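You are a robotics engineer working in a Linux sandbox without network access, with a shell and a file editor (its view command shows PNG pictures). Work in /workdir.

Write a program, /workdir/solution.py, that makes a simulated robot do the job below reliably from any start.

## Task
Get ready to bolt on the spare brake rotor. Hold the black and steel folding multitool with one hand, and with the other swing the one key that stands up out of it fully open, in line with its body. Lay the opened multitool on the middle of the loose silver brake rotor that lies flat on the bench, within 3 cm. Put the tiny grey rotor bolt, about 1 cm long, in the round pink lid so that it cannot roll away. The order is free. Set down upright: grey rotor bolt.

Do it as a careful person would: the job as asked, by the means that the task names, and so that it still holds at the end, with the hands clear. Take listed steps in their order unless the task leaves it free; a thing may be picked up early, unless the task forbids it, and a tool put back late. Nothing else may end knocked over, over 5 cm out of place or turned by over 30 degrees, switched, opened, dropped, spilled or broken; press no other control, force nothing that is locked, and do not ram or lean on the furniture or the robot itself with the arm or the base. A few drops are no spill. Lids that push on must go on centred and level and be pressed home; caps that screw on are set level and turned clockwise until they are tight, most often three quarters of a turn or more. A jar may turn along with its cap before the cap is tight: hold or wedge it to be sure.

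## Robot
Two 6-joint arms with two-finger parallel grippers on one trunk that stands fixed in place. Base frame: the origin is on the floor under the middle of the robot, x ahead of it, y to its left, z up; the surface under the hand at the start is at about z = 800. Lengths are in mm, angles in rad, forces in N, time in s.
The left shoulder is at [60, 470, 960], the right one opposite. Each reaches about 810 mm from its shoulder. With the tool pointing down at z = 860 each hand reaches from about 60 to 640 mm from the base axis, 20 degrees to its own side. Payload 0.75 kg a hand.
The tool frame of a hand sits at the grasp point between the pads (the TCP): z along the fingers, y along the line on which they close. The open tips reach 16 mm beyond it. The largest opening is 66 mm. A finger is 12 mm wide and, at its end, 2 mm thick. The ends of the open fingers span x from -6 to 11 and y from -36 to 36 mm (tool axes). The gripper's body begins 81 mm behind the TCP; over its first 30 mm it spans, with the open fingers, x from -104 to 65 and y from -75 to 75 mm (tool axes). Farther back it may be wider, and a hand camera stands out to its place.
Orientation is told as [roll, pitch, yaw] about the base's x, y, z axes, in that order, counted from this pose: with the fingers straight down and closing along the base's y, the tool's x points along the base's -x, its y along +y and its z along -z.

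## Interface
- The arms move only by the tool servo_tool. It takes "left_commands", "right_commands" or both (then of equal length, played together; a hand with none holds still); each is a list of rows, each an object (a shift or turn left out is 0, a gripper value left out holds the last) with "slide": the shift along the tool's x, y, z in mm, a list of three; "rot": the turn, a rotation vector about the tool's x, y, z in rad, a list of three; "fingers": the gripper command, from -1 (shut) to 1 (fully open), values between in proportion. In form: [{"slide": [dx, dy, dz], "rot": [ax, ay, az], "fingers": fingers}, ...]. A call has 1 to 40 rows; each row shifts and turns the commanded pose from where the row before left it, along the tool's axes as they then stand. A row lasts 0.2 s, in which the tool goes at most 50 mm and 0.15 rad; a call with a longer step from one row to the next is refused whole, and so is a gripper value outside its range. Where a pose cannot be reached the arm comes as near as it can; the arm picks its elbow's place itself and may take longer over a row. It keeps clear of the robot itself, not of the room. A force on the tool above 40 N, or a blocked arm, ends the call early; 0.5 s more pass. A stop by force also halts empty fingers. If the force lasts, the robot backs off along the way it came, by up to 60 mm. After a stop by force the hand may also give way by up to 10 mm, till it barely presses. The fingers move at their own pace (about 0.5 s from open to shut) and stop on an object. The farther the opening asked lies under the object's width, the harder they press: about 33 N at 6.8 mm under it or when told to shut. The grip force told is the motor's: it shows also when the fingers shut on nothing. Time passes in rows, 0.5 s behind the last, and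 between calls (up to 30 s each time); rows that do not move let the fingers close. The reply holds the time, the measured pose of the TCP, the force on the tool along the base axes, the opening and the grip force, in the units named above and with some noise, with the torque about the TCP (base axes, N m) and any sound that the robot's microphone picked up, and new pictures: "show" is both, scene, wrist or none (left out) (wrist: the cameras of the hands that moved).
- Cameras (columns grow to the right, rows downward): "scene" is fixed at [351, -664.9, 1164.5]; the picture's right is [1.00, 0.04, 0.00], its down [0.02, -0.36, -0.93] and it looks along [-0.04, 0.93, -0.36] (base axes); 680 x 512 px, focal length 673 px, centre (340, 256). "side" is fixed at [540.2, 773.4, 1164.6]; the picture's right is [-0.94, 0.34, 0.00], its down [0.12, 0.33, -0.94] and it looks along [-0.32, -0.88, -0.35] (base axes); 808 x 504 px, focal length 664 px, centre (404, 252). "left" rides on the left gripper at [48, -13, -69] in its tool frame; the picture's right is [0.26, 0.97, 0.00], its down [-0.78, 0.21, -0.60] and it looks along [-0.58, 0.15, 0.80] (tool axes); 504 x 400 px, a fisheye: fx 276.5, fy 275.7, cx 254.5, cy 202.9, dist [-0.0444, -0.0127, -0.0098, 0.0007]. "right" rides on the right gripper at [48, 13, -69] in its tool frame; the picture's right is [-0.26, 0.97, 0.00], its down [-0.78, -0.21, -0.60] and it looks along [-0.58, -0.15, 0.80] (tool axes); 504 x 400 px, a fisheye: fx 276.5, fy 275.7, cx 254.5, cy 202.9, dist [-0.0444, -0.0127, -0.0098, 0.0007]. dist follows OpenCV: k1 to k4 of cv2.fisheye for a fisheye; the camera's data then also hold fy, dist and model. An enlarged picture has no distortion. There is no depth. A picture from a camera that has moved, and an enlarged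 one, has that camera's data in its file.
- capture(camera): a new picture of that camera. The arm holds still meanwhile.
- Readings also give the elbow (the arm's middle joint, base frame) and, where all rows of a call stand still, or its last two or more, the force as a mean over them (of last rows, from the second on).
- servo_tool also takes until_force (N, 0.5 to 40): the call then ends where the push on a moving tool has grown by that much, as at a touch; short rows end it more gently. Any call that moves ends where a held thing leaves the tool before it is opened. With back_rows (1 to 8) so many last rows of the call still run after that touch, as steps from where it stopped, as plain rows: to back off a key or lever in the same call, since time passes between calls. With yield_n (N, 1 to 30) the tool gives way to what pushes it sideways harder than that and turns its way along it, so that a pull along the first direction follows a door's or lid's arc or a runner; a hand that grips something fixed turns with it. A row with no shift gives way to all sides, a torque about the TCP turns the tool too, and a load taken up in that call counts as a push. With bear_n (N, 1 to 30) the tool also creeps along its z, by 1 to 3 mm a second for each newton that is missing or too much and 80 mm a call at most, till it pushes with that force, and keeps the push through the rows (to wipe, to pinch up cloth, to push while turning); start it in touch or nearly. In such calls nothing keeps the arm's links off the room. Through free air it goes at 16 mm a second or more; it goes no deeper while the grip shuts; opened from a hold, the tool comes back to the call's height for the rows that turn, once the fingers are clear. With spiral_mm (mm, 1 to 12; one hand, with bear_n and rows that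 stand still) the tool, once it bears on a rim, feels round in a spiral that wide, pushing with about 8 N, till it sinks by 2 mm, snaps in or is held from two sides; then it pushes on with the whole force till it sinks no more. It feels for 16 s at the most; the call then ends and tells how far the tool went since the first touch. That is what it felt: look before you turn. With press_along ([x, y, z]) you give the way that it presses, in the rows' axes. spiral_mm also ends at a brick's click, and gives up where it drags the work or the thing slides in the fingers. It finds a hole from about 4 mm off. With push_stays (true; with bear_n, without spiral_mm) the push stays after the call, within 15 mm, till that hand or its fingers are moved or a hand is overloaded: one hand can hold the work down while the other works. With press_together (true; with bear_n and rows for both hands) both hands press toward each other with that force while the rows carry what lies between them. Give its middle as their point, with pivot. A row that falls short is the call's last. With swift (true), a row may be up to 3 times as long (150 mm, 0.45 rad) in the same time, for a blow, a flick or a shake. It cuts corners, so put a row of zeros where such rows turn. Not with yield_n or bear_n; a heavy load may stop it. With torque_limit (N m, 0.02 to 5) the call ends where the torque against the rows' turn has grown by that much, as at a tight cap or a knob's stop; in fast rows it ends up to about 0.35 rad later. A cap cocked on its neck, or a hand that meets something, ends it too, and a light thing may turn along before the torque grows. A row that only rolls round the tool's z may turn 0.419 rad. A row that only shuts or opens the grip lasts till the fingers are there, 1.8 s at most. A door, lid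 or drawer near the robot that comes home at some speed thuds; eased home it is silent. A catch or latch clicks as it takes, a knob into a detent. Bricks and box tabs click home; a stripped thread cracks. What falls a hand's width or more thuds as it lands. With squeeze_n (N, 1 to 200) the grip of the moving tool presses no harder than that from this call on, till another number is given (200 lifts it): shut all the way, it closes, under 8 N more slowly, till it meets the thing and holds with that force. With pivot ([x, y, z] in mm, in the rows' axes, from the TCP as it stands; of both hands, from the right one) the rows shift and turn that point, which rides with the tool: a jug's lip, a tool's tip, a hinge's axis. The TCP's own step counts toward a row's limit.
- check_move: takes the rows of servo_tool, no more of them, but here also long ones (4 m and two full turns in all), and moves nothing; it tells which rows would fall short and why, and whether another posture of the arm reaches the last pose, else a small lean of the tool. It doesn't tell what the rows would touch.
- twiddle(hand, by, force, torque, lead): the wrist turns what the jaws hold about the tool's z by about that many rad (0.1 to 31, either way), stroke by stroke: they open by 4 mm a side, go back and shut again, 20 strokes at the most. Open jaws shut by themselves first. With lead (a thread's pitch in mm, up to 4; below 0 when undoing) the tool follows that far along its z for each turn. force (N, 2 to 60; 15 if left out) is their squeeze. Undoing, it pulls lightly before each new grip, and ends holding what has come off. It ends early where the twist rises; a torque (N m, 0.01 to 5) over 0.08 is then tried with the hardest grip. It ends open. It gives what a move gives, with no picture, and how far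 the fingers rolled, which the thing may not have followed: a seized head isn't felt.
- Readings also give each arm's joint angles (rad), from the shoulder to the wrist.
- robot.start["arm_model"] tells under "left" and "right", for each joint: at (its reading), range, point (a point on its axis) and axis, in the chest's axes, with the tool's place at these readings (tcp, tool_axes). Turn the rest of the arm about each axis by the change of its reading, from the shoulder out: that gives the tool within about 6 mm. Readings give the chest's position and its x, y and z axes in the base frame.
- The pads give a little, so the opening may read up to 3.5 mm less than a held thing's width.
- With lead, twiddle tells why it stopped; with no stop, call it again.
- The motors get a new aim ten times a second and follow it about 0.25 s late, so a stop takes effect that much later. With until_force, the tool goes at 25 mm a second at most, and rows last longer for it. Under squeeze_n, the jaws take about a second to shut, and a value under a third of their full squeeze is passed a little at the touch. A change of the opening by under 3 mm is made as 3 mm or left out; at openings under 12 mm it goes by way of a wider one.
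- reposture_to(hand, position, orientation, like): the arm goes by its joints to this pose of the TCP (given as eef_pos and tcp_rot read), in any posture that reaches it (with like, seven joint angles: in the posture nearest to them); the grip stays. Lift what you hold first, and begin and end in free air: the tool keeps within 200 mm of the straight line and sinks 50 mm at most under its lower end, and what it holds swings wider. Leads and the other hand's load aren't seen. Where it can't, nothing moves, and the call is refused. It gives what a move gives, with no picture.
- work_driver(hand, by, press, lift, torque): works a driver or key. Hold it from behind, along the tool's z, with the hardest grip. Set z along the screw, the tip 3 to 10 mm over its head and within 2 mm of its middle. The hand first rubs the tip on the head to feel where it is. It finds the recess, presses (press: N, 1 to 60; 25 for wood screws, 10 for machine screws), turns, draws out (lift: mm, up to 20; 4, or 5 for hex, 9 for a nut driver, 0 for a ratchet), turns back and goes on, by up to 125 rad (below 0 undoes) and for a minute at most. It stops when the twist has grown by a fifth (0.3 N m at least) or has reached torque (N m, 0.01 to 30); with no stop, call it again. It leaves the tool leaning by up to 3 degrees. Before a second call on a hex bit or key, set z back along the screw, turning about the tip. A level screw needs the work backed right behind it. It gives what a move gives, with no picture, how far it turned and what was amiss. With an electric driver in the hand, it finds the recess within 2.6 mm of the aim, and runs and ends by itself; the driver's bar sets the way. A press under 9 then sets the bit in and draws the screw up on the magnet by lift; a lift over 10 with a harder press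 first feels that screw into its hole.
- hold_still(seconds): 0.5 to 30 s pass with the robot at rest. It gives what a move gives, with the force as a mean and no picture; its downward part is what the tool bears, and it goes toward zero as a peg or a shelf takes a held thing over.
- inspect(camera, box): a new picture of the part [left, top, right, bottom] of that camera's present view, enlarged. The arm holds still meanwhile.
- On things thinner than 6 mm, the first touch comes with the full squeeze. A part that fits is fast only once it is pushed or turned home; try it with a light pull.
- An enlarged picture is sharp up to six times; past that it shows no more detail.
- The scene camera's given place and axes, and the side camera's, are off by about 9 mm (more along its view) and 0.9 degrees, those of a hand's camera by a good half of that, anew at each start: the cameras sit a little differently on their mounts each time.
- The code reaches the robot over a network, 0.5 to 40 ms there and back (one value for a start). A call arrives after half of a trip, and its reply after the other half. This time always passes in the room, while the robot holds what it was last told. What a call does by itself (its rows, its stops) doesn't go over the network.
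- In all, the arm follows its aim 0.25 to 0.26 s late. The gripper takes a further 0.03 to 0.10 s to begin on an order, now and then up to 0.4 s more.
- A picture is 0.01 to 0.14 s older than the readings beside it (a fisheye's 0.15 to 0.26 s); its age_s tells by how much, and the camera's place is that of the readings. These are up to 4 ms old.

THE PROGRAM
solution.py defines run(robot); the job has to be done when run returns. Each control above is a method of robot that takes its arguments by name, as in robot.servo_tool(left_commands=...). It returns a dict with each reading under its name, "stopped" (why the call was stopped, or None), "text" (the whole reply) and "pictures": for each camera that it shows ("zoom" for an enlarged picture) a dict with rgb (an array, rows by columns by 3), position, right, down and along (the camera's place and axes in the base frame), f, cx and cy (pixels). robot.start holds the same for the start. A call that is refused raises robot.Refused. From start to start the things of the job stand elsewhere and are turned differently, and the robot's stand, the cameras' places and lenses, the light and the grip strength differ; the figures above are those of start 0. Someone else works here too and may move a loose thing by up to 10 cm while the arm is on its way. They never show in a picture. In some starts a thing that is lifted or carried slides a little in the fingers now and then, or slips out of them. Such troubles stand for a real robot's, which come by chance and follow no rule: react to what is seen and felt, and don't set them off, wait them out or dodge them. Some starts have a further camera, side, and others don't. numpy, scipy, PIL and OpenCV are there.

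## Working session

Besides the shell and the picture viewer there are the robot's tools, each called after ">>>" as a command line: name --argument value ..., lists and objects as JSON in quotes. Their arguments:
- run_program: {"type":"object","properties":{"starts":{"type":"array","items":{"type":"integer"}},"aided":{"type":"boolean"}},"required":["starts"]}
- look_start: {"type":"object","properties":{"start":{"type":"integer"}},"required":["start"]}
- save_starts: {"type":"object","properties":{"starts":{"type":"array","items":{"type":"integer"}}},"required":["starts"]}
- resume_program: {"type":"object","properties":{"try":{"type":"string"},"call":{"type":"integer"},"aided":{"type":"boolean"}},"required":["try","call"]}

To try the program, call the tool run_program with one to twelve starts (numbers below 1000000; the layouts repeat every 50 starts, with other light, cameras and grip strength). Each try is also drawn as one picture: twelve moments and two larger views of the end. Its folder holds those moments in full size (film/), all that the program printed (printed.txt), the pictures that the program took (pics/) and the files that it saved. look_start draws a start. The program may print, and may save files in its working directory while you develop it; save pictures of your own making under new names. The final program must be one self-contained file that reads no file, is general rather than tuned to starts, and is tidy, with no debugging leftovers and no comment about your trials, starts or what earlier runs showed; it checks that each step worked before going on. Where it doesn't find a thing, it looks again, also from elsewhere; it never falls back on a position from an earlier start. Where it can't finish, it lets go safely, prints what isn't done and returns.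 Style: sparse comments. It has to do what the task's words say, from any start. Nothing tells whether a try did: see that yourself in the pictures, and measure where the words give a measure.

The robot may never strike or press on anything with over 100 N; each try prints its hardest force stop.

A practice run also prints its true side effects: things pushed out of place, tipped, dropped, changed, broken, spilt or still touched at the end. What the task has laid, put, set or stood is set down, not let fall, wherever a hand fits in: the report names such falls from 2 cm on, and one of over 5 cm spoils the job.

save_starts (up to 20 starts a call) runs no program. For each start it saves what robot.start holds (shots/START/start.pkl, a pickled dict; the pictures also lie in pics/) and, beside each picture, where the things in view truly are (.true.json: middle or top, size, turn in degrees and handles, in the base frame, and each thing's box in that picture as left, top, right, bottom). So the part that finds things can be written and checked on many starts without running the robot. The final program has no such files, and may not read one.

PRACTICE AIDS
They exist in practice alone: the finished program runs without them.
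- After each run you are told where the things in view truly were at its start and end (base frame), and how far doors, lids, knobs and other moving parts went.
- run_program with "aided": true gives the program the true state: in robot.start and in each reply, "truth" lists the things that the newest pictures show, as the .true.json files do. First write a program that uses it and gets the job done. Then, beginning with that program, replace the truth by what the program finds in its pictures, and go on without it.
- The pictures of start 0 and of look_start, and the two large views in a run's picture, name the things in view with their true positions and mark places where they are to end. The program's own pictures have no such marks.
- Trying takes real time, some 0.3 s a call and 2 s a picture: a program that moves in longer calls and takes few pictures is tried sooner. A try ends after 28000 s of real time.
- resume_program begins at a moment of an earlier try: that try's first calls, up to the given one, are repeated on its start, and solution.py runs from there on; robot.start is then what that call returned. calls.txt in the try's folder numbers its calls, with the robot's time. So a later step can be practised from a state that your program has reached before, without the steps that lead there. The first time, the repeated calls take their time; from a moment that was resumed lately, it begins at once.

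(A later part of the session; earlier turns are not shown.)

```bash
cd /workdir; wc -l src/*.py; cat src/a_geom.py src/c_arm.py
```

```text
   70 src/a_geom.py
  289 src/b_view.py
  276 src/c_arm.py
    1 src/cheat.py
  522 src/d_job.py
   21 src/e1.py
   21 src/e10.py
   27 src/e11.py
   24 src/e12.py
   23 src/e2.py
   27 src/e3.py
   21 src/e4.py
   26 src/e5.py
   24 src/e6.py
   12 src/e7.py
   96 src/e8.py
   22 src/e9.py
    1 src/nobolt.py
   85 src/x_arm.py
   44 src/x_base.py
   18 src/x_kin.py
  126 src/z_spy.py
 1776 total
import cv2
import numpy as np
from scipy.spatial.transform import Rotation

BENCH = 800.0
UP = np.array([0.0, 0.0, 1.0])
TOOL_DOWN = np.diag([-1.0, 1.0, -1.0])
rad = np.radians
norm = np.linalg.norm


def turn(vector):
    return cv2.Rodrigues(np.asarray(vector, float))[0]


def turn_of(matrix):
    return Rotation.from_matrix(matrix).as_rotvec()


def unit(vector):
    return np.asarray(vector, float) / norm(vector)


def wrap(angle):
    return (angle + np.pi) % (2 * np.pi) - np.pi


def heading(angle):
    return np.array([np.cos(angle), np.sin(angle), 0.0])


def bearing(vector):
    return np.arctan2(vector[1], vector[0])


class Pose:
    def __init__(self, p=(0, 0, 0), R=np.eye(3)):
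        self.p, self.R = np.array(p, float), np.array(R, float)

    def __call__(self, points):
        return np.asarray(points, float) @ self.R.T + self.p

    def __matmul__(self, other):
        return Pose(self(other.p), self.R @ other.R)

    def inverse(self):
        return Pose(-self.R.T @ self.p, self.R.T)

    def moved(self, shift):
        return Pose(self.p + shift, self.R)

    @property
    def yaw(self):
        return bearing(self.R[:, 0])

    @property
    def tilt(self):
        return np.arccos(np.clip(self.R[2, 2], -1, 1))


def on_bench(point):
    return np.array([point[0], point[1], BENCH])


def apart(a, b):
    return norm(np.subtract(a, b)[..., :2], axis=-1)


def flat(p, yaw=0.0):
    return Pose(p, turn(UP * yaw))


# ---------------------------------------------------------------- arms

class Trouble(Exception):
    """A step did not work."""


TOOL_ON_ARM = turn([0, np.pi / 2, 0])
TIPS = Pose([4.0, 0.0, 16.0])
WIDE = 66.0
CRUISE = BENCH + 90
FINE = (1.3, 0.5, 1.0)
# How far each joint trails its aim, going down and going up, at mid reach, and the change of that for each mm more.
JOINT_LAG = np.array([[-2, 0, -17, -4, -4, -4], [2, 44, -1, 4, 4, 4]]) / 1e3
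JOINT_LAG_SLOPE = np.array([[0, 15, -25, 0, 0, 0], [0, 85, -15, 0, 0, 0]]) / 1e6
JOINT_STIFFNESS = np.array([250.0, 300.0, 300.0, 60.0, 60.0, 60.0]) * 1000
HOUSING = np.vstack([block((55,), (-25, 25), (-78,)), block((64,), (-25, 25), (-100,)), block((-25, 25), (-75, 75), (-85,)),
                     block((-105,), (-25, 25), (-118,)), block((-117,), (-25, 25), (-138,))])


def hand_axes(yaw, tilt=0.0):
    """Fingers down, then leant by tilt toward the heading yaw, which is the side away from the hand's camera."""
    return turn(UP * yaw) @ TOOL_DOWN @ turn([0, -tilt, 0])


def backed(hand, distance):
    return hand.moved(-distance * hand.R[:, 2])


class Arm:
    """Moves the hand's frame, making up for the joints' friction and for the error of the readings."""

    def __init__(self, robot, name, landmark):
        self.robot, self.name, self.landmark = robot, name, landmark
        model = robot.start["arm_model"][name]
        shoulder, elbow, wrist, tcp = np.array([*(model["point"][k] for k in (1, 3, 5)), model["tcp"]])
        self.shoulder = shoulder + robot.start["chest position"]
        self.links = norm(elbow - shoulder), norm(wrist - elbow), norm(tcp - wrist)
        self.errors = np.zeros(12)  # of the six joints' readings, the camera's three angles and the hand's place
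        self.doubt = np.diag(np.append(rad([1, 1, 1.3, 2, 2, 2, 0.5, 0.5, 0.5]), [0, 0, 1]) ** 2)
        self.lags = JOINT_LAG.copy()
        self.read(robot.start)
        self.sync()
        self.lens = View(robot.start["pictures"][name])
        self.mount = self.hand.inverse() @ self.lens.camera
        self.aligned = False
        self.load = self.held = self.other = None

    def sync(self):
        """Rows are only steps. This names a pose outright, so that the robot's aim is known."""
        aim = self.tcp_at(self.q + self.lags_at(self.q).mean(0))
        angles = Rotation.from_matrix(aim.R @ TOOL_DOWN).as_euler("xyz")
        try:
            reply = self.robot.reposture_to(hand=self.name, position=aim.p.tolist(), orientation=angles.tolist(),
                                            like=self.posture)
        except self.robot.Refused:
            self.aim = self.tcp
        else:
            self.read(reply)
            self.aim = self.tcp if reply["stopped"] else aim

    def read(self, reply):
        axes = Rotation.from_euler("xyz", reply[self.name + "_tcp_rot"]).as_matrix() @ TOOL_DOWN
        self.tcp = Pose(reply[self.name + "_eef_pos"], axes)
        self.q, self.posture = self.joints(self.tcp), list(reply[self.name + "_joint angles"])
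        self.width = reply[self.name + "_gripper_width"]

    def hand_with(self, errors):
        return (self.tcp_at(self.q + errors[:6]) @ TIPS).moved(errors[9:])

    def camera_with(self, errors):
        return self.hand_with(errors) @ Pose(R=turn(errors[6:9])) @ self.mount

    @property
    def hand(self):
        return self.hand_with(self.errors)

    @property
    def camera(self):
        return self.camera_with(self.errors)

    def azimuth(self, point):
        return bearing(point - self.shoulder)

    def joints(self, tcp):
        upper, fore, hand = self.links
        span = tcp.p - hand * tcp.R[:, 2] - self.shoulder
        reach = np.clip(norm(span), 50, upper + fore - 4)
        swing = bearing(span)
        lift = np.arcsin(span[2] / norm(span)) + np.arccos((upper ** 2 + reach ** 2 - fore ** 2) / (2 * upper * reach))
        elbow = np.arccos((reach ** 2 - upper ** 2 - fore ** 2) / (2 * upper * fore))
        w = (turn(UP * swing) @ turn([0, elbow - lift, 0])).T @ tcp.R @ TOOL_ON_ARM.T
        wrist = np.arctan2(w[1, 0], -w[2, 0]), np.arccos(np.clip(w[0, 0], -1, 1)), np.arctan2(w[0, 1], w[0, 2])
        return np.array([swing, lift, elbow, *wrist])

    def tcp_at(self, q):
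        upper, fore, hand = self.links
        a = turn(UP * q[0]) @ turn([0, -q[1], 0])
        b = a @ turn([0, q[2], 0])
        axes = b @ turn([q[3], 0, 0]) @ turn([0, q[4], 0]) @ turn([q[5], 0, 0]) @ TOOL_ON_ARM
        return Pose(self.shoulder + upper * a[:, 0] + fore * b[:, 0] + hand * axes[:, 2], axes)

    def lags_at(self, q):
        reach = self.links[0] * np.cos(q[1]) + self.links[1] * np.cos(q[2] - q[1])
        return self.lags + (reach - 450) * JOINT_LAG_SLOPE

    def tcp_for(self, hand):
        return hand.moved(-self.errors[9:]) @ TIPS.inverse()

    def slopes(self, q):
        """How the tool shifts with each joint."""
        return np.array([self.tcp_at(q + step).p - self.tcp_at(q - step).p for step in np.eye(6) / 2000]) * 1000

    def miss(self, q):
        """The turns of the three large joints that would bring the tool to where q puts it."""
        return np.append(np.linalg.solve(self.slopes(q)[:3].T, self.tcp_at(q).p - self.tcp.p), np.zeros(3))

    def strain(self, hand):
        """0 for an easy pose, 1 at the edge of what the arm can hold well."""
        tcp = self.tcp_for(hand)
        reach = norm(tcp.p - self.links[2] * tcp.R[:, 2] - self.shoulder)
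        twist, pitch, roll = np.abs(self.joints(tcp)[3:])
        return max(0, (reach - 520) / 70, (240 - reach) / 80, (twist - 1.1) / 0.5, (0.6 - pitch) / 0.35,
                   (pitch - 1.6) / 0.2, (roll - 2.6) / 0.3)

    def send(self, aims, opening=None):
        rows = []
        for aim, width in zip(aims, np.broadcast_to(opening, len(aims))):
            step = self.aim.inverse() @ aim
            spin = turn_of(step.R)
            n = int(max(norm(step.p) / 49, norm(spin) / 0.148)) + 1
            fingers = {} if width is None else {"fingers": float(np.clip(2 * width / WIDE - 1, -1, 1))}
            rows += [{"slide": (turn(-spin * k / n) @ step.p / n).tolist(), "rot": (spin / n).tolist(), **fingers}
                     for k in range(n)]
            self.aim = aim
        for i in range(0, len(rows), 40):
            reply = self.robot.servo_tool(**{self.name + "_commands": rows[i:i + 40]})
            self.read(reply)
            self.other.read(reply)
            if reply["stopped"]:
                self.aim, self.other.aim = self.tcp, self.other.tcp
                raise Trouble(f"the {self.name} arm {reply['stopped']}")
            if "out of reach" in reply["text"]:
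                self.aim = self.tcp
                raise Trouble(f"the {self.name} arm fell short")

    def follow(self, hands, opening=None, push=None, trim=False):
        """Each joint's aim leads it by the lag that its friction causes. Moves without a push teach these lags."""
        q, lead, aims = self.q, np.zeros(6), []
        for hand in hands:
            before, q = q, self.joints(self.tcp_for(hand)) - self.errors[:6]
            if q[4] < min(0.15, self.q[4] - 0.02):
                raise Trouble(f"the {self.name} wrist would lock")
            low, high = self.lags_at(q)
            lead = np.clip(lead + (60 * self.miss(q) if trim else 20 * (q - before)) / (high - low), -1, 1)
            rest = q + (low + high) / 2 + (0 if push is None else self.slopes(q) @ push / JOINT_STIFFNESS)
            aims.append(self.tcp_at(rest + lead * (high - low) / 2))
        self.send(aims + [aims[-1], self.tcp_at(rest)], opening)
        if push is None:
            self.lags += 0.5 * np.array([lead == -1, lead == 1]) * np.clip(self.miss(q), -0.012, 0.012)
            self.lags[1] = np.maximum(self.lags[1], self.lags[0] + 0.4 * (JOINT_LAG[1] - JOINT_LAG[0]))

    def path(self, start, goal, speed=30.0):
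        """The fingers' ends go straight while the wrist's joints turn evenly, so that the wrist never locks."""
        a, b = (self.joints(hand @ TIPS.inverse()) for hand in (start, goal))
        n = int(1.4 * max(norm(goal.p - start.p) / speed, np.abs(b - a).max() / 0.14)) + 2
        hands = []
        for share in (1 - np.cos(np.pi * np.arange(1, n) / n)) / 2:
            q, point = a + share * (b - a), start.p + share * (goal.p - start.p)
            for _ in range(3):
                slopes = self.slopes(q)[:3]
                q[:3] += np.linalg.solve(slopes @ slopes.T + 900 * np.eye(3), slopes @ (point - self.tcp_at(q)(TIPS.p)))
            hands.append(Pose(point, self.tcp_at(q).R))
        return hands + [goal]

    def go(self, goal, speed=30.0, opening=None, within=6.0):
        """within: the error allowed along the hand's x, y and z."""
        self.follow(self.path(self.hand, goal, speed), opening)
        for _ in range(12):
            error = (goal.p - self.hand.p) @ goal.R
            off = np.abs(error) > within
            if not off.any():
                return
            if off[0] or off[2] or abs(error[1]) > 2.5:
                self.follow([goal], trim=True)
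            else:
                self.send([self.aim.moved(error[1] * self.aim.R[:, 1])] * 2)
        if norm(goal.p - self.hand.p) > 3 * np.max(within):
            raise Trouble(f"the {self.name} hand does not get to its place")

    def travel(self, goal, opening=WIDE):
        """Goes there clear of all that stands on the bench, leaving and arriving along the fingers."""
        def high(hand):
            return backed(hand, max(0, CRUISE - hand.p[2]) / -hand.R[2, 2])

        if self.hand.p[2] < CRUISE - 10:
            self.go(high(self.hand), within=12)
        self.go(high(goal), opening=opening)
        if goal.p[2] < CRUISE:
            self.go(goal, 20, within=3)

    def park(self):
        goal = Pose([280, 0.87 * self.shoulder[1], BENCH + 200], hand_axes(0))
        if norm(goal.p - self.hand.p) > 20:
            self.travel(goal)

    def facing(self, point, distance, tilt, aside=0.0):
        """An easy pose that points at the point from that far, leant and turned aside about so much."""
        poses = [backed(Pose(point, hand_axes(self.azimuth(point) + share * aside, lean)), distance)
                 for lean in sorted(np.arange(0.05, 0.95, 0.05), key=lambda lean: abs(lean - tilt)) for share in (1, 0.6, 0)]
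        return min(poses, key=lambda pose: max(self.strain(pose), 0.5))

    def grip(self, *openings):
        self.send([self.aim] * len(openings), openings)

    def relax(self):
        self.follow([self.hand], push=0 * UP)

    def touch_down(self, goal):
        """Lowers the hand at goal till it rests on something. The higher that is, the harder it makes sure."""
        self.go(goal.moved(6 * UP), 6, within=1.5)
        for depth in np.arange(-3, 14, 1.5):
            before = self.hand.p[2]
            self.follow([goal.moved(-depth * UP)], push=0 * UP)
            above = self.hand.p[2] - goal.p[2]
            if abs(before - self.hand.p[2]) < 0.6 and depth + min(above, 1.5) > 3.2:
                return
        raise Trouble(f"the {self.name} hand finds nothing to rest on")

    def fingers(self):
        return placed(finger_parts(self.width - 1, -1, 62, HIDDEN), self.hand)

    def look(self, point, radius):
        """A picture from the hand's camera, enlarged as far as the radius round the point allows."""
        lens = self.lens
        lens.camera = self.camera
        half = max(1.05 * lens.scale(point) * radius, 30)
        if half > 125:
            return View(self.robot.capture(camera=self.name)["pictures"][self.name], lens.camera)
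        middle = np.clip(lens.project(point), half, [lens.w - half, lens.h - half])
        box = [int(x) for x in (*(middle - half), *(middle + half))]
        return View(self.robot.inspect(camera=self.name, box=box)["pictures"]["zoom"], lens.camera)

    def find_own_tips(self):
        """Corrects the camera's place on the hand."""
        hand = self.hand
        view = self.look(hand.p, self.width / 2 + 8)
        parts = finger_parts(self.width, 0, 24, BLACK) + finger_parts(self.width, 22, 60, HIDDEN)
        fits = [fit(view, parts, hand @ Pose([x, y, 0]), [8, 8, 8, .012, .012, .012], 30)
                for x, y in ((0, 0), (6, 6), (6, -6), (-6, 6), (-6, -6))]
        tips, share = max(fits, key=lambda found: found[1])
        if share < 0.5:
            raise Trouble(f"the {self.name} camera does not make out its fingers")
        self.mount = tips.inverse() @ view.camera

    def learn(self, seen, height, wobble):
        """A Kalman step on the arm's errors, from a thing that lies level at that height, seen so by the camera."""
        def miss(errors):
            pose = self.camera_with(errors) @ seen
            return np.append(pose.R[:2, 2], pose.p[2] - height)

        self.doubt[11, 11] += 1.0
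        now = miss(self.errors)
        slope = np.transpose([miss(self.errors + step) - now for step in np.eye(12) / 1e4]) * 1e4
        noise = np.array([wobble, wobble, norm(seen.p) / 200])
        weight = np.linalg.inv(slope @ self.doubt @ slope.T + np.diag(noise ** 2))
        if now @ weight @ now < 25:
            gain = self.doubt @ slope.T @ weight
            self.errors -= gain @ now
            self.doubt -= gain @ slope @ self.doubt

    def feel_floor(self, goal, height):
        """Learns how high the hand is, by a light touch of the open fingers on a surface at that height."""
        self.touch_down(goal)
        self.errors[11] += height - self.hand(block((-4.85, 4.85), (-self.width / 2, self.width / 2), (0,)))[:, 2].min()
```

```bash
cd /workdir; cat src/b_view.py
```

```text
# ---------------------------------------------------------------- pictures

class View:
    """A picture with its camera."""

    def __init__(self, data, camera=None):
        self.rgb = data["rgb"]
        self.h, self.w = self.rgb.shape[:2]
        self.camera = camera or Pose(data["position"], np.transpose([data["right"], data["down"], data["along"]]))
        self.f = np.array([data["f"], data.get("fy", data["f"])], float)
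        self.centre = np.array([data["cx"], data["cy"]], float) - 0.5
        self.dist = data["dist"] if data.get("model") == "fisheye" else None
        r, g, b = np.moveaxis(np.log(self.rgb.astype(np.float32) + 8), -1, 0)
        self.tones = np.dstack([(r + g + b) / 3, b - r, r + b - 2 * g])  # light, grey, pink
        self.smooth = cv2.GaussianBlur(self.tones, (0, 0), 0.8)

    @property
    def eye(self):
        return self.camera.p

    def project(self, points):
        c = (np.asarray(points, float) - self.eye) @ self.camera.R
        if self.dist is None:
            return self.centre + self.f * c[..., :2] / np.maximum(c[..., 2:], 1.0)
        r = np.maximum(norm(c[..., :2], axis=-1, keepdims=True), 1e-9)
        angle = np.minimum(np.arctan2(r, c[..., 2:]), 1.3)
        bent = angle * (1 + sum(k * angle ** (2 * i + 2) for i, k in enumerate(self.dist)))
        return self.centre + self.f * c[..., :2] * bent / r

    def ray(self, pixel):
        d = (np.asarray(pixel, float) - self.centre) / self.f
        if self.dist is not None:
            d = cv2.fisheye.undistortPoints(d.reshape(1, 1, 2), np.eye(3), np.array(self.dist, float)).ravel()
        return self.camera.R @ unit(np.append(d, 1.0))

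    def inside(self, pixels, margin=2):
        u, v = pixels[..., 0], pixels[..., 1]
        ok = (u > margin) & (v > margin) & (u < self.w - 1 - margin) & (v < self.h - 1 - margin)
        if self.dist is not None:
            ok &= norm((pixels - self.centre) / self.f, axis=-1) < 0.9
        return ok

    def scale(self, point):
        """Pixels for a millimetre at that point."""
        d = np.asarray(point, float) - self.eye
        return self.f[0] / (norm(d) if self.dist is not None else max(d @ self.camera.R[:, 2], 1.0))


def sample(image, pixels, mode=cv2.INTER_LINEAR):
    pixels = np.asarray(pixels, np.float32)
    grid = pixels.reshape(len(pixels), -1, 2)
    out = cv2.remap(image, grid, None, mode, borderMode=cv2.BORDER_REPLICATE)
    return out.reshape(pixels.shape[:-1] + image.shape[2:])


# ---------------------------------------------------------------- shapes, as lists of convex parts

WOOD, BLACK, STEEL, GREY, PINK, HIDDEN = range(6)
TONES = np.array([[0, 0, 0], [-0.8, 0.55, 0.1], [0.3, 0.45, 0.05], [0, 0.55, 0.1], [-0.2, 0.15, 1.1], [0, 0, 0]],
                 np.float32)
TONE_WEIGHT = np.array([1.0, 2.5, 1.5], np.float32)


def ring(centre, axis, radius, n=20):
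    axis = unit(axis)
    u = unit(np.cross(axis, UP if abs(axis[2]) < 0.9 else [1.0, 0, 0]))
    a = np.linspace(0, 2 * np.pi, n, endpoint=False)[:, None]
    return np.asarray(centre, float) + radius * (np.cos(a) * u + np.sin(a) * np.cross(axis, u))


def rod(a, b, radius, n=20):
    axis = np.subtract(b, a)
    return np.vstack([ring(a, axis, radius, n), ring(b, axis, radius, n)])


def block(xs, ys, zs):
    return np.array([[x, y, z] for x in xs for y in ys for z in zs], float)


# The multitool's frame: x toward the hinge of the standing key, z up, origin in the middle of the body.
HINGE = np.array([31.0, 8.1, 0.0])
KEY_LENGTH = 50.0


def key_way(angle):
    return np.array([-np.cos(angle), 0.0, np.sin(angle)])


def key_part(angle):
    return rod(HINGE + 6 * key_way(angle), HINGE + KEY_LENGTH * key_way(angle), 2.2, 10), STEEL


def multitool_parts(angle=None):
    parts = []
    for side in (-1, 1):
        ys = (side * 16.6, side * 19.5)
        parts += [(block((x, x + 13.5), ys, (-5.8, 5.8)), BLACK) for x in np.arange(-27, 27, 13.5)]
        for x in (-31, 31):
            parts.append((rod([x, ys[0], 0], [x, ys[1], 0], 7.0), BLACK))
            parts.append((rod([x, ys[1], 0], [x, side * 20.9, 0], 4.2), STEEL))
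    for slot, radius in enumerate((1.65, 2.2, 2.25, 2.75, None, 1.35)):
        y, x = 5.4 * slot - 13.5, -31 if slot % 2 else 31
        parts.append((rod([x, y - 2.3, 0], [x, y + 2.3, 0], 5.9), STEEL))
        parts.append((rod([-x, y - 2.5, 0], [-x, y + 2.5, 0], 4.0), BLACK))
        if radius:
            ends = np.sign(x) * np.linspace(25, -18, 4)
            parts += [(rod([a, y, 0], [b, y, 0], radius, 8), STEEL) for a, b in zip(ends, ends[1:])]
    return parts + ([] if angle is None else [key_part(angle)])


BOLT_FOOT, BOLT_LYING = 8.6, 4.7  # the height of its head's middle
BOLT_HEAD = ((-1.4, 3.6), (-0.8, 4.3), (0.0, 4.5), (1.0, 4.2), (1.8, 3.5), (2.3, 2.6))


class Thing:
    """rests: how it may lie on the bench. cell: the grain of a search. freedom: the error that a search leaves.
    wobble: the error of its tilt as a picture tells it.
    bulk: what the hands keep off, as rings of (middle, inner radius, outer radius, height)."""

    def __init__(self, name, parts, rests, cell, freedom, wobble, bulk):
        self.name, self.parts, self.rests, self.cell = name, parts, rests, cell
        self.freedom, self.wobble, self.bulk = freedom, wobble, bulk
        self.corners = np.vstack([points for points, _ in parts])
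        self.radius = norm(self.corners, axis=1).max()


LID = Thing("pink lid", [(rod(0 * UP, 12 * UP, 97.5, 72), PINK)], [Pose()], 3.0, [20, 20, 12, .08, .08, .001], 0.025,
            [(0 * UP, 86, 98, 12)])
ROTOR = Thing("brake rotor", [(rod(0 * UP, 2 * UP, 80, 72), GREY), (ring(2.0 * UP, UP, 62.6, 48), WOOD),
                              (ring(2.1 * UP, UP, 30, 32), GREY), (ring(2.2 * UP, UP, 17), WOOD)],
              [Pose()], 2.5, [20, 20, 12, .08, .08, .001], 0.01, [(0 * UP, 0, 80, 2)])
MULTITOOL = Thing("multitool", multitool_parts(), [flat(7 * UP, yaw) for yaw in rad(np.arange(0, 180, 10))], 1.3,
                  [6, 6, 6, .05, .05, .1], 0.03, [([x, 0, 0], 0, 26, 14) for x in (-20, 20)] + [(HINGE, 0, 20, 55)])
BOLT = Thing("bolt", [(rod(-BOLT_FOOT * UP, -UP, 2.3), GREY),
                      (np.vstack([ring(z * UP, UP, r, 24) for z, r in BOLT_HEAD]), GREY), (ring(2.4 * UP, UP, 1.8, 12), BLACK)],
             [Pose(BOLT_FOOT * UP)] + [flat(BOLT_LYING * UP, yaw) @ Pose(R=turn([0, rad(74), 0])) for yaw in rad(np.arange(0, 360, 30))],
             0.6, [3, 3, 3, .1, .1, .4], None, [(0 * UP, 0, 15, 16)])


def finger_parts(width, start, end, stuff):
    """A stretch of both fingers in the hand's frame, whose origin lies midway between their ends."""
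    finger = np.vstack([block((-4.85 - 0.364 * d, 4.85 + 0.171 * d), (0.102 * d, 1.7 + 0.514 * d), (-d,)) for d in (start, end)])
    return [((finger + [0, width / 2 - 0.2, 0]) * [1, side, 1], stuff) for side in (-1, 1)]


def placed(parts, pose):
    return [(pose(points), stuff) for points, stuff in parts]


def paint(parts, eye, project, shape):
    """Index of the nearest part at each pixel (-1: none), and each part's outline."""
    index = np.full(shape, -1, np.int16)
    hulls = {}
    for i in np.argsort([-norm(points.mean(0) - eye) for points, _ in parts]):
        pixels = np.clip(project(parts[i][0]), -3000, 3000)
        hulls[i] = cv2.convexHull(pixels.astype(np.float32), returnPoints=False).ravel()
        cv2.fillConvexPoly(index, np.round(pixels[hulls[i]] * 8).astype(np.int32), int(i), shift=3)
    return index, hulls


def edges(view, parts, ground=WOOD, spacing=3.0):
    """Visible borders between unlike stuffs: points in space, outward normals in the picture, tone steps."""
    index, hulls = paint(parts, view.eye, view.project, (view.h, view.w))
    stuffs = np.array([stuff for _, stuff in parts] + [ground])
    points, ahead, owner = [], [], []
    for i, hull in hulls.items():
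        loop = parts[i][0][np.append(hull, hull[0])]
        run = np.append(0, np.cumsum(norm(np.diff(view.project(loop), axis=0), axis=1)))
        if stuffs[i] == HIDDEN or not spacing < run[-1] < 20000:
            continue
        at = np.arange(spacing / 2, run[-1], spacing)
        points.append(np.stack([np.interp(at, run, c) for c in loop.T], -1))
        ahead.append(np.stack([np.interp(at + 0.2, run, c) for c in loop.T], -1))
        owner.append(np.full(len(at), i))
    if not points:
        return np.zeros((0, 3)), np.zeros((0, 2)), np.zeros((0, 3))
    points, owner = np.vstack(points), np.concatenate(owner)
    pixels = view.project(points)
    along = view.project(np.vstack(ahead)) - pixels
    normals = along[:, ::-1] * [1, -1] / np.maximum(norm(along, axis=1, keepdims=True), 1e-9)
    inner = sample(index, pixels - normals, cv2.INTER_NEAREST)
    outer = stuffs[sample(index, pixels + 2.5 * normals, cv2.INTER_NEAREST)]
    keep = view.inside(pixels, 4) & (inner == owner) & (outer != stuffs[owner]) & (outer != HIDDEN)
    return points[keep], normals[keep], (TONES[outer] - TONES[stuffs[owner]])[keep]


def match_edges(view, points, normals, steps, reach):
    """Offset of the best fitting tone step along each normal, and its strength (1: as expected)."""
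    offsets = np.arange(-reach - 2, reach + 3)
    profile = sample(view.smooth, view.project(points)[:, None] + offsets[:, None] * normals[:, None])
    weights = steps * TONE_WEIGHT ** 2
    profile = np.einsum("nkc,nc->nk", profile, weights / np.sum(weights * steps, 1, keepdims=True))
    rise = profile[:, 2:] - profile[:, :-2]
    favour = np.exp(-0.5 * (offsets[2:-2] / (0.8 * reach)) ** 2)
    best = np.argmax(np.minimum(rise[:, 1:-1], 0.8) * favour + 0.01 * rise[:, 1:-1], 1) + 1
    a, b, c = (rise[np.arange(len(best)), best + k] for k in (-1, 0, 1))
    fine = np.clip(0.5 * (c - a) / np.maximum(2 * b - a - c, 1e-3), -1, 1)
    return offsets[best + 1] + fine, 2 * b


def fit(view, parts, pose, freedom, slack, hidden=(), ground=WOOD):
    """Moves the shape onto the picture's edges. freedom: expected error of x, y, z and of three turns;
    slack: that error in pixels. Returns the pose and the share of its edges that were found."""
    first, freedom, share = pose, np.array(freedom, float), 0.0
    for reach in np.geomspace(np.clip(slack, 4, 30), 1.8, 7).round().astype(int):
        points, normals, steps = edges(view, placed(parts, pose) + list(hidden), ground)
        if len(points) < 12:
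            return pose, 0.0
        offset, strength = match_edges(view, points, normals, steps, reach)
        arm, pixels = points - pose.p, view.project(points)
        moves = [*np.eye(3), *(np.cross(axis, arm) for axis in np.eye(3))]
        slope = np.stack([np.sum((view.project(points + 0.01 * m) - pixels) * normals, 1) for m in moves], 1) * 100
        gone = np.append(pose.p - first.p, turn_of(pose.R @ first.R.T))
        step = np.zeros(6)
        for spread in (reach, reach / 2, reach / 3, reach / 4):
            miss = offset - slope @ step
            weight = np.clip(strength, 0, 1) / (1 + (miss / max(spread, 0.7)) ** 2) ** 2 / max(reach, 3)
            step = np.linalg.solve(slope.T @ (slope * weight[:, None]) + np.diag(freedom ** -2.0),
                                   slope.T @ (offset * weight) - gone / freedom ** 2)
        pose = Pose(pose.p + step[:3], turn(step[3:]) @ pose.R)
        share = np.mean((np.abs(offset - slope @ step) < 1.5) & (strength > 0.3))
    return pose, share


def search(view, parts, rests, centre, radius, cell, hidden=(), count=1, ground=WOOD):
    """Likely poses of a shape within radius of centre, as (score, pose). rests: the ways in which it may lie."""
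    shapes = [placed(parts, rest.moved(centre)) for rest in rests]
    level = np.vstack([points for points, _ in shapes[0]])[:, 2].mean()

    def from_above(points):
        return (view.eye + (points - view.eye) * (level - view.eye[2]) / (points[:, 2:] - view.eye[2]) - centre)[:, :2] / cell

    outlines = [from_above(np.vstack([points for points, _ in shape])) for shape in shapes]
    rim = np.ceil(np.abs(np.vstack(outlines)).max(0)).astype(int) + 5
    span = rim + int(radius / cell)
    xs, ys = np.meshgrid(*(centre[k] + cell * np.arange(-span[k], span[k] + 1) for k in (0, 1)))
    pixels = view.project(np.dstack([xs, ys, np.full(xs.shape, level)]))
    seen = view.inside(pixels)
    if hidden:
        seen &= sample(paint(hidden, view.eye, view.project, (view.h, view.w))[0], pixels, cv2.INTER_NEAREST) < 0
    if seen.sum() < 50:
        return []
    image = sample(cv2.GaussianBlur(view.tones, (0, 0), max(0.3, 0.3 * cell * view.scale(centre))), pixels)
    image = np.where(seen[..., None], image - np.median(image[seen], 0), 0).astype(np.float32)
    image = cv2.GaussianBlur(image * TONE_WEIGHT, (0, 0), 1.0)
    tones = TONES[[stuff for _, stuff in parts] + [ground]] * TONE_WEIGHT
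    scores = []
    for shape, outline in zip(shapes, outlines):
        low, high = np.floor(outline.min(0)).astype(int) - 4, np.ceil(outline.max(0)).astype(int) + 4
        index, _ = paint(shape, view.eye, lambda points: from_above(points) - low, (high - low + 1)[::-1])
        pattern = cv2.GaussianBlur(tones[index], (0, 0), 1.0)
        (left, top), (right, bottom) = rim + low, 2 * span - rim + high + 1
        area = image[top:bottom, left:right]
        gain = cv2.matchTemplate(area, pattern, cv2.TM_CCOEFF) / np.sum((pattern - pattern.mean((0, 1))) ** 2)
        scores.append(np.clip(gain / 0.7, 0, 1) * cv2.matchTemplate(area, pattern, cv2.TM_CCOEFF_NORMED))
    best, turned = np.max(scores, 0), np.argmax(scores, 0)
    found = []
    for _ in range(count):
        row, column = np.unravel_index(np.argmax(best), best.shape)
        shift = cell * (np.array([column, row]) - int(radius / cell))
        found.append((best[row, column], rests[turned[row, column]].moved(centre + np.append(shift, 0))))
        cv2.circle(best, (int(column), int(row)), int(rim.min()), 0, -1)
    return found


def levelled(pose):
    """The correction of the world that lays this pose flat on the bench."""
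    lean = turn(np.cross(pose.R[:, 2], UP))
    return Pose(on_bench(pose.p) - lean @ pose.p, lean)


def key_angle(view, body):
    """How far the key is open, and how clearly its two flanks show."""
    angles = rad(np.arange(45, 188, 1.0))
    ways = np.array([key_way(angle) for angle in angles])[:, None]
    along = np.append(np.arange(12, KEY_LENGTH, 2.0), KEY_LENGTH + np.arange(3, 10, 2.0))
    axis = body(HINGE + along[:, None] * ways)
    across = np.cross(ways @ body.R.T, axis - view.eye)
    across /= norm(across, axis=-1, keepdims=True)
    offsets = np.arange(-3.6, 3.7, 0.4)
    pixels = view.project(axis[:, :, None] + offsets[:, None] * across[:, :, None])
    profile = sample(view.smooth, pixels) * TONE_WEIGHT
    steps = norm(profile[:, :, 2:] - profile[:, :, :-2], axis=-1) * view.inside(pixels[:, :, 1:-1])
    flanks = np.minimum(np.minimum(steps[..., 1:6].max(-1), steps[..., -6:-1].max(-1)), 0.4) / 0.4
    score = flanks[:, along < KEY_LENGTH].mean(1) - 0.4 * flanks[:, along > KEY_LENGTH].mean(1)
    score = np.convolve(score, [0.25, 0.5, 0.25], "same")
    return angles[np.argmax(score)], score.max()
```

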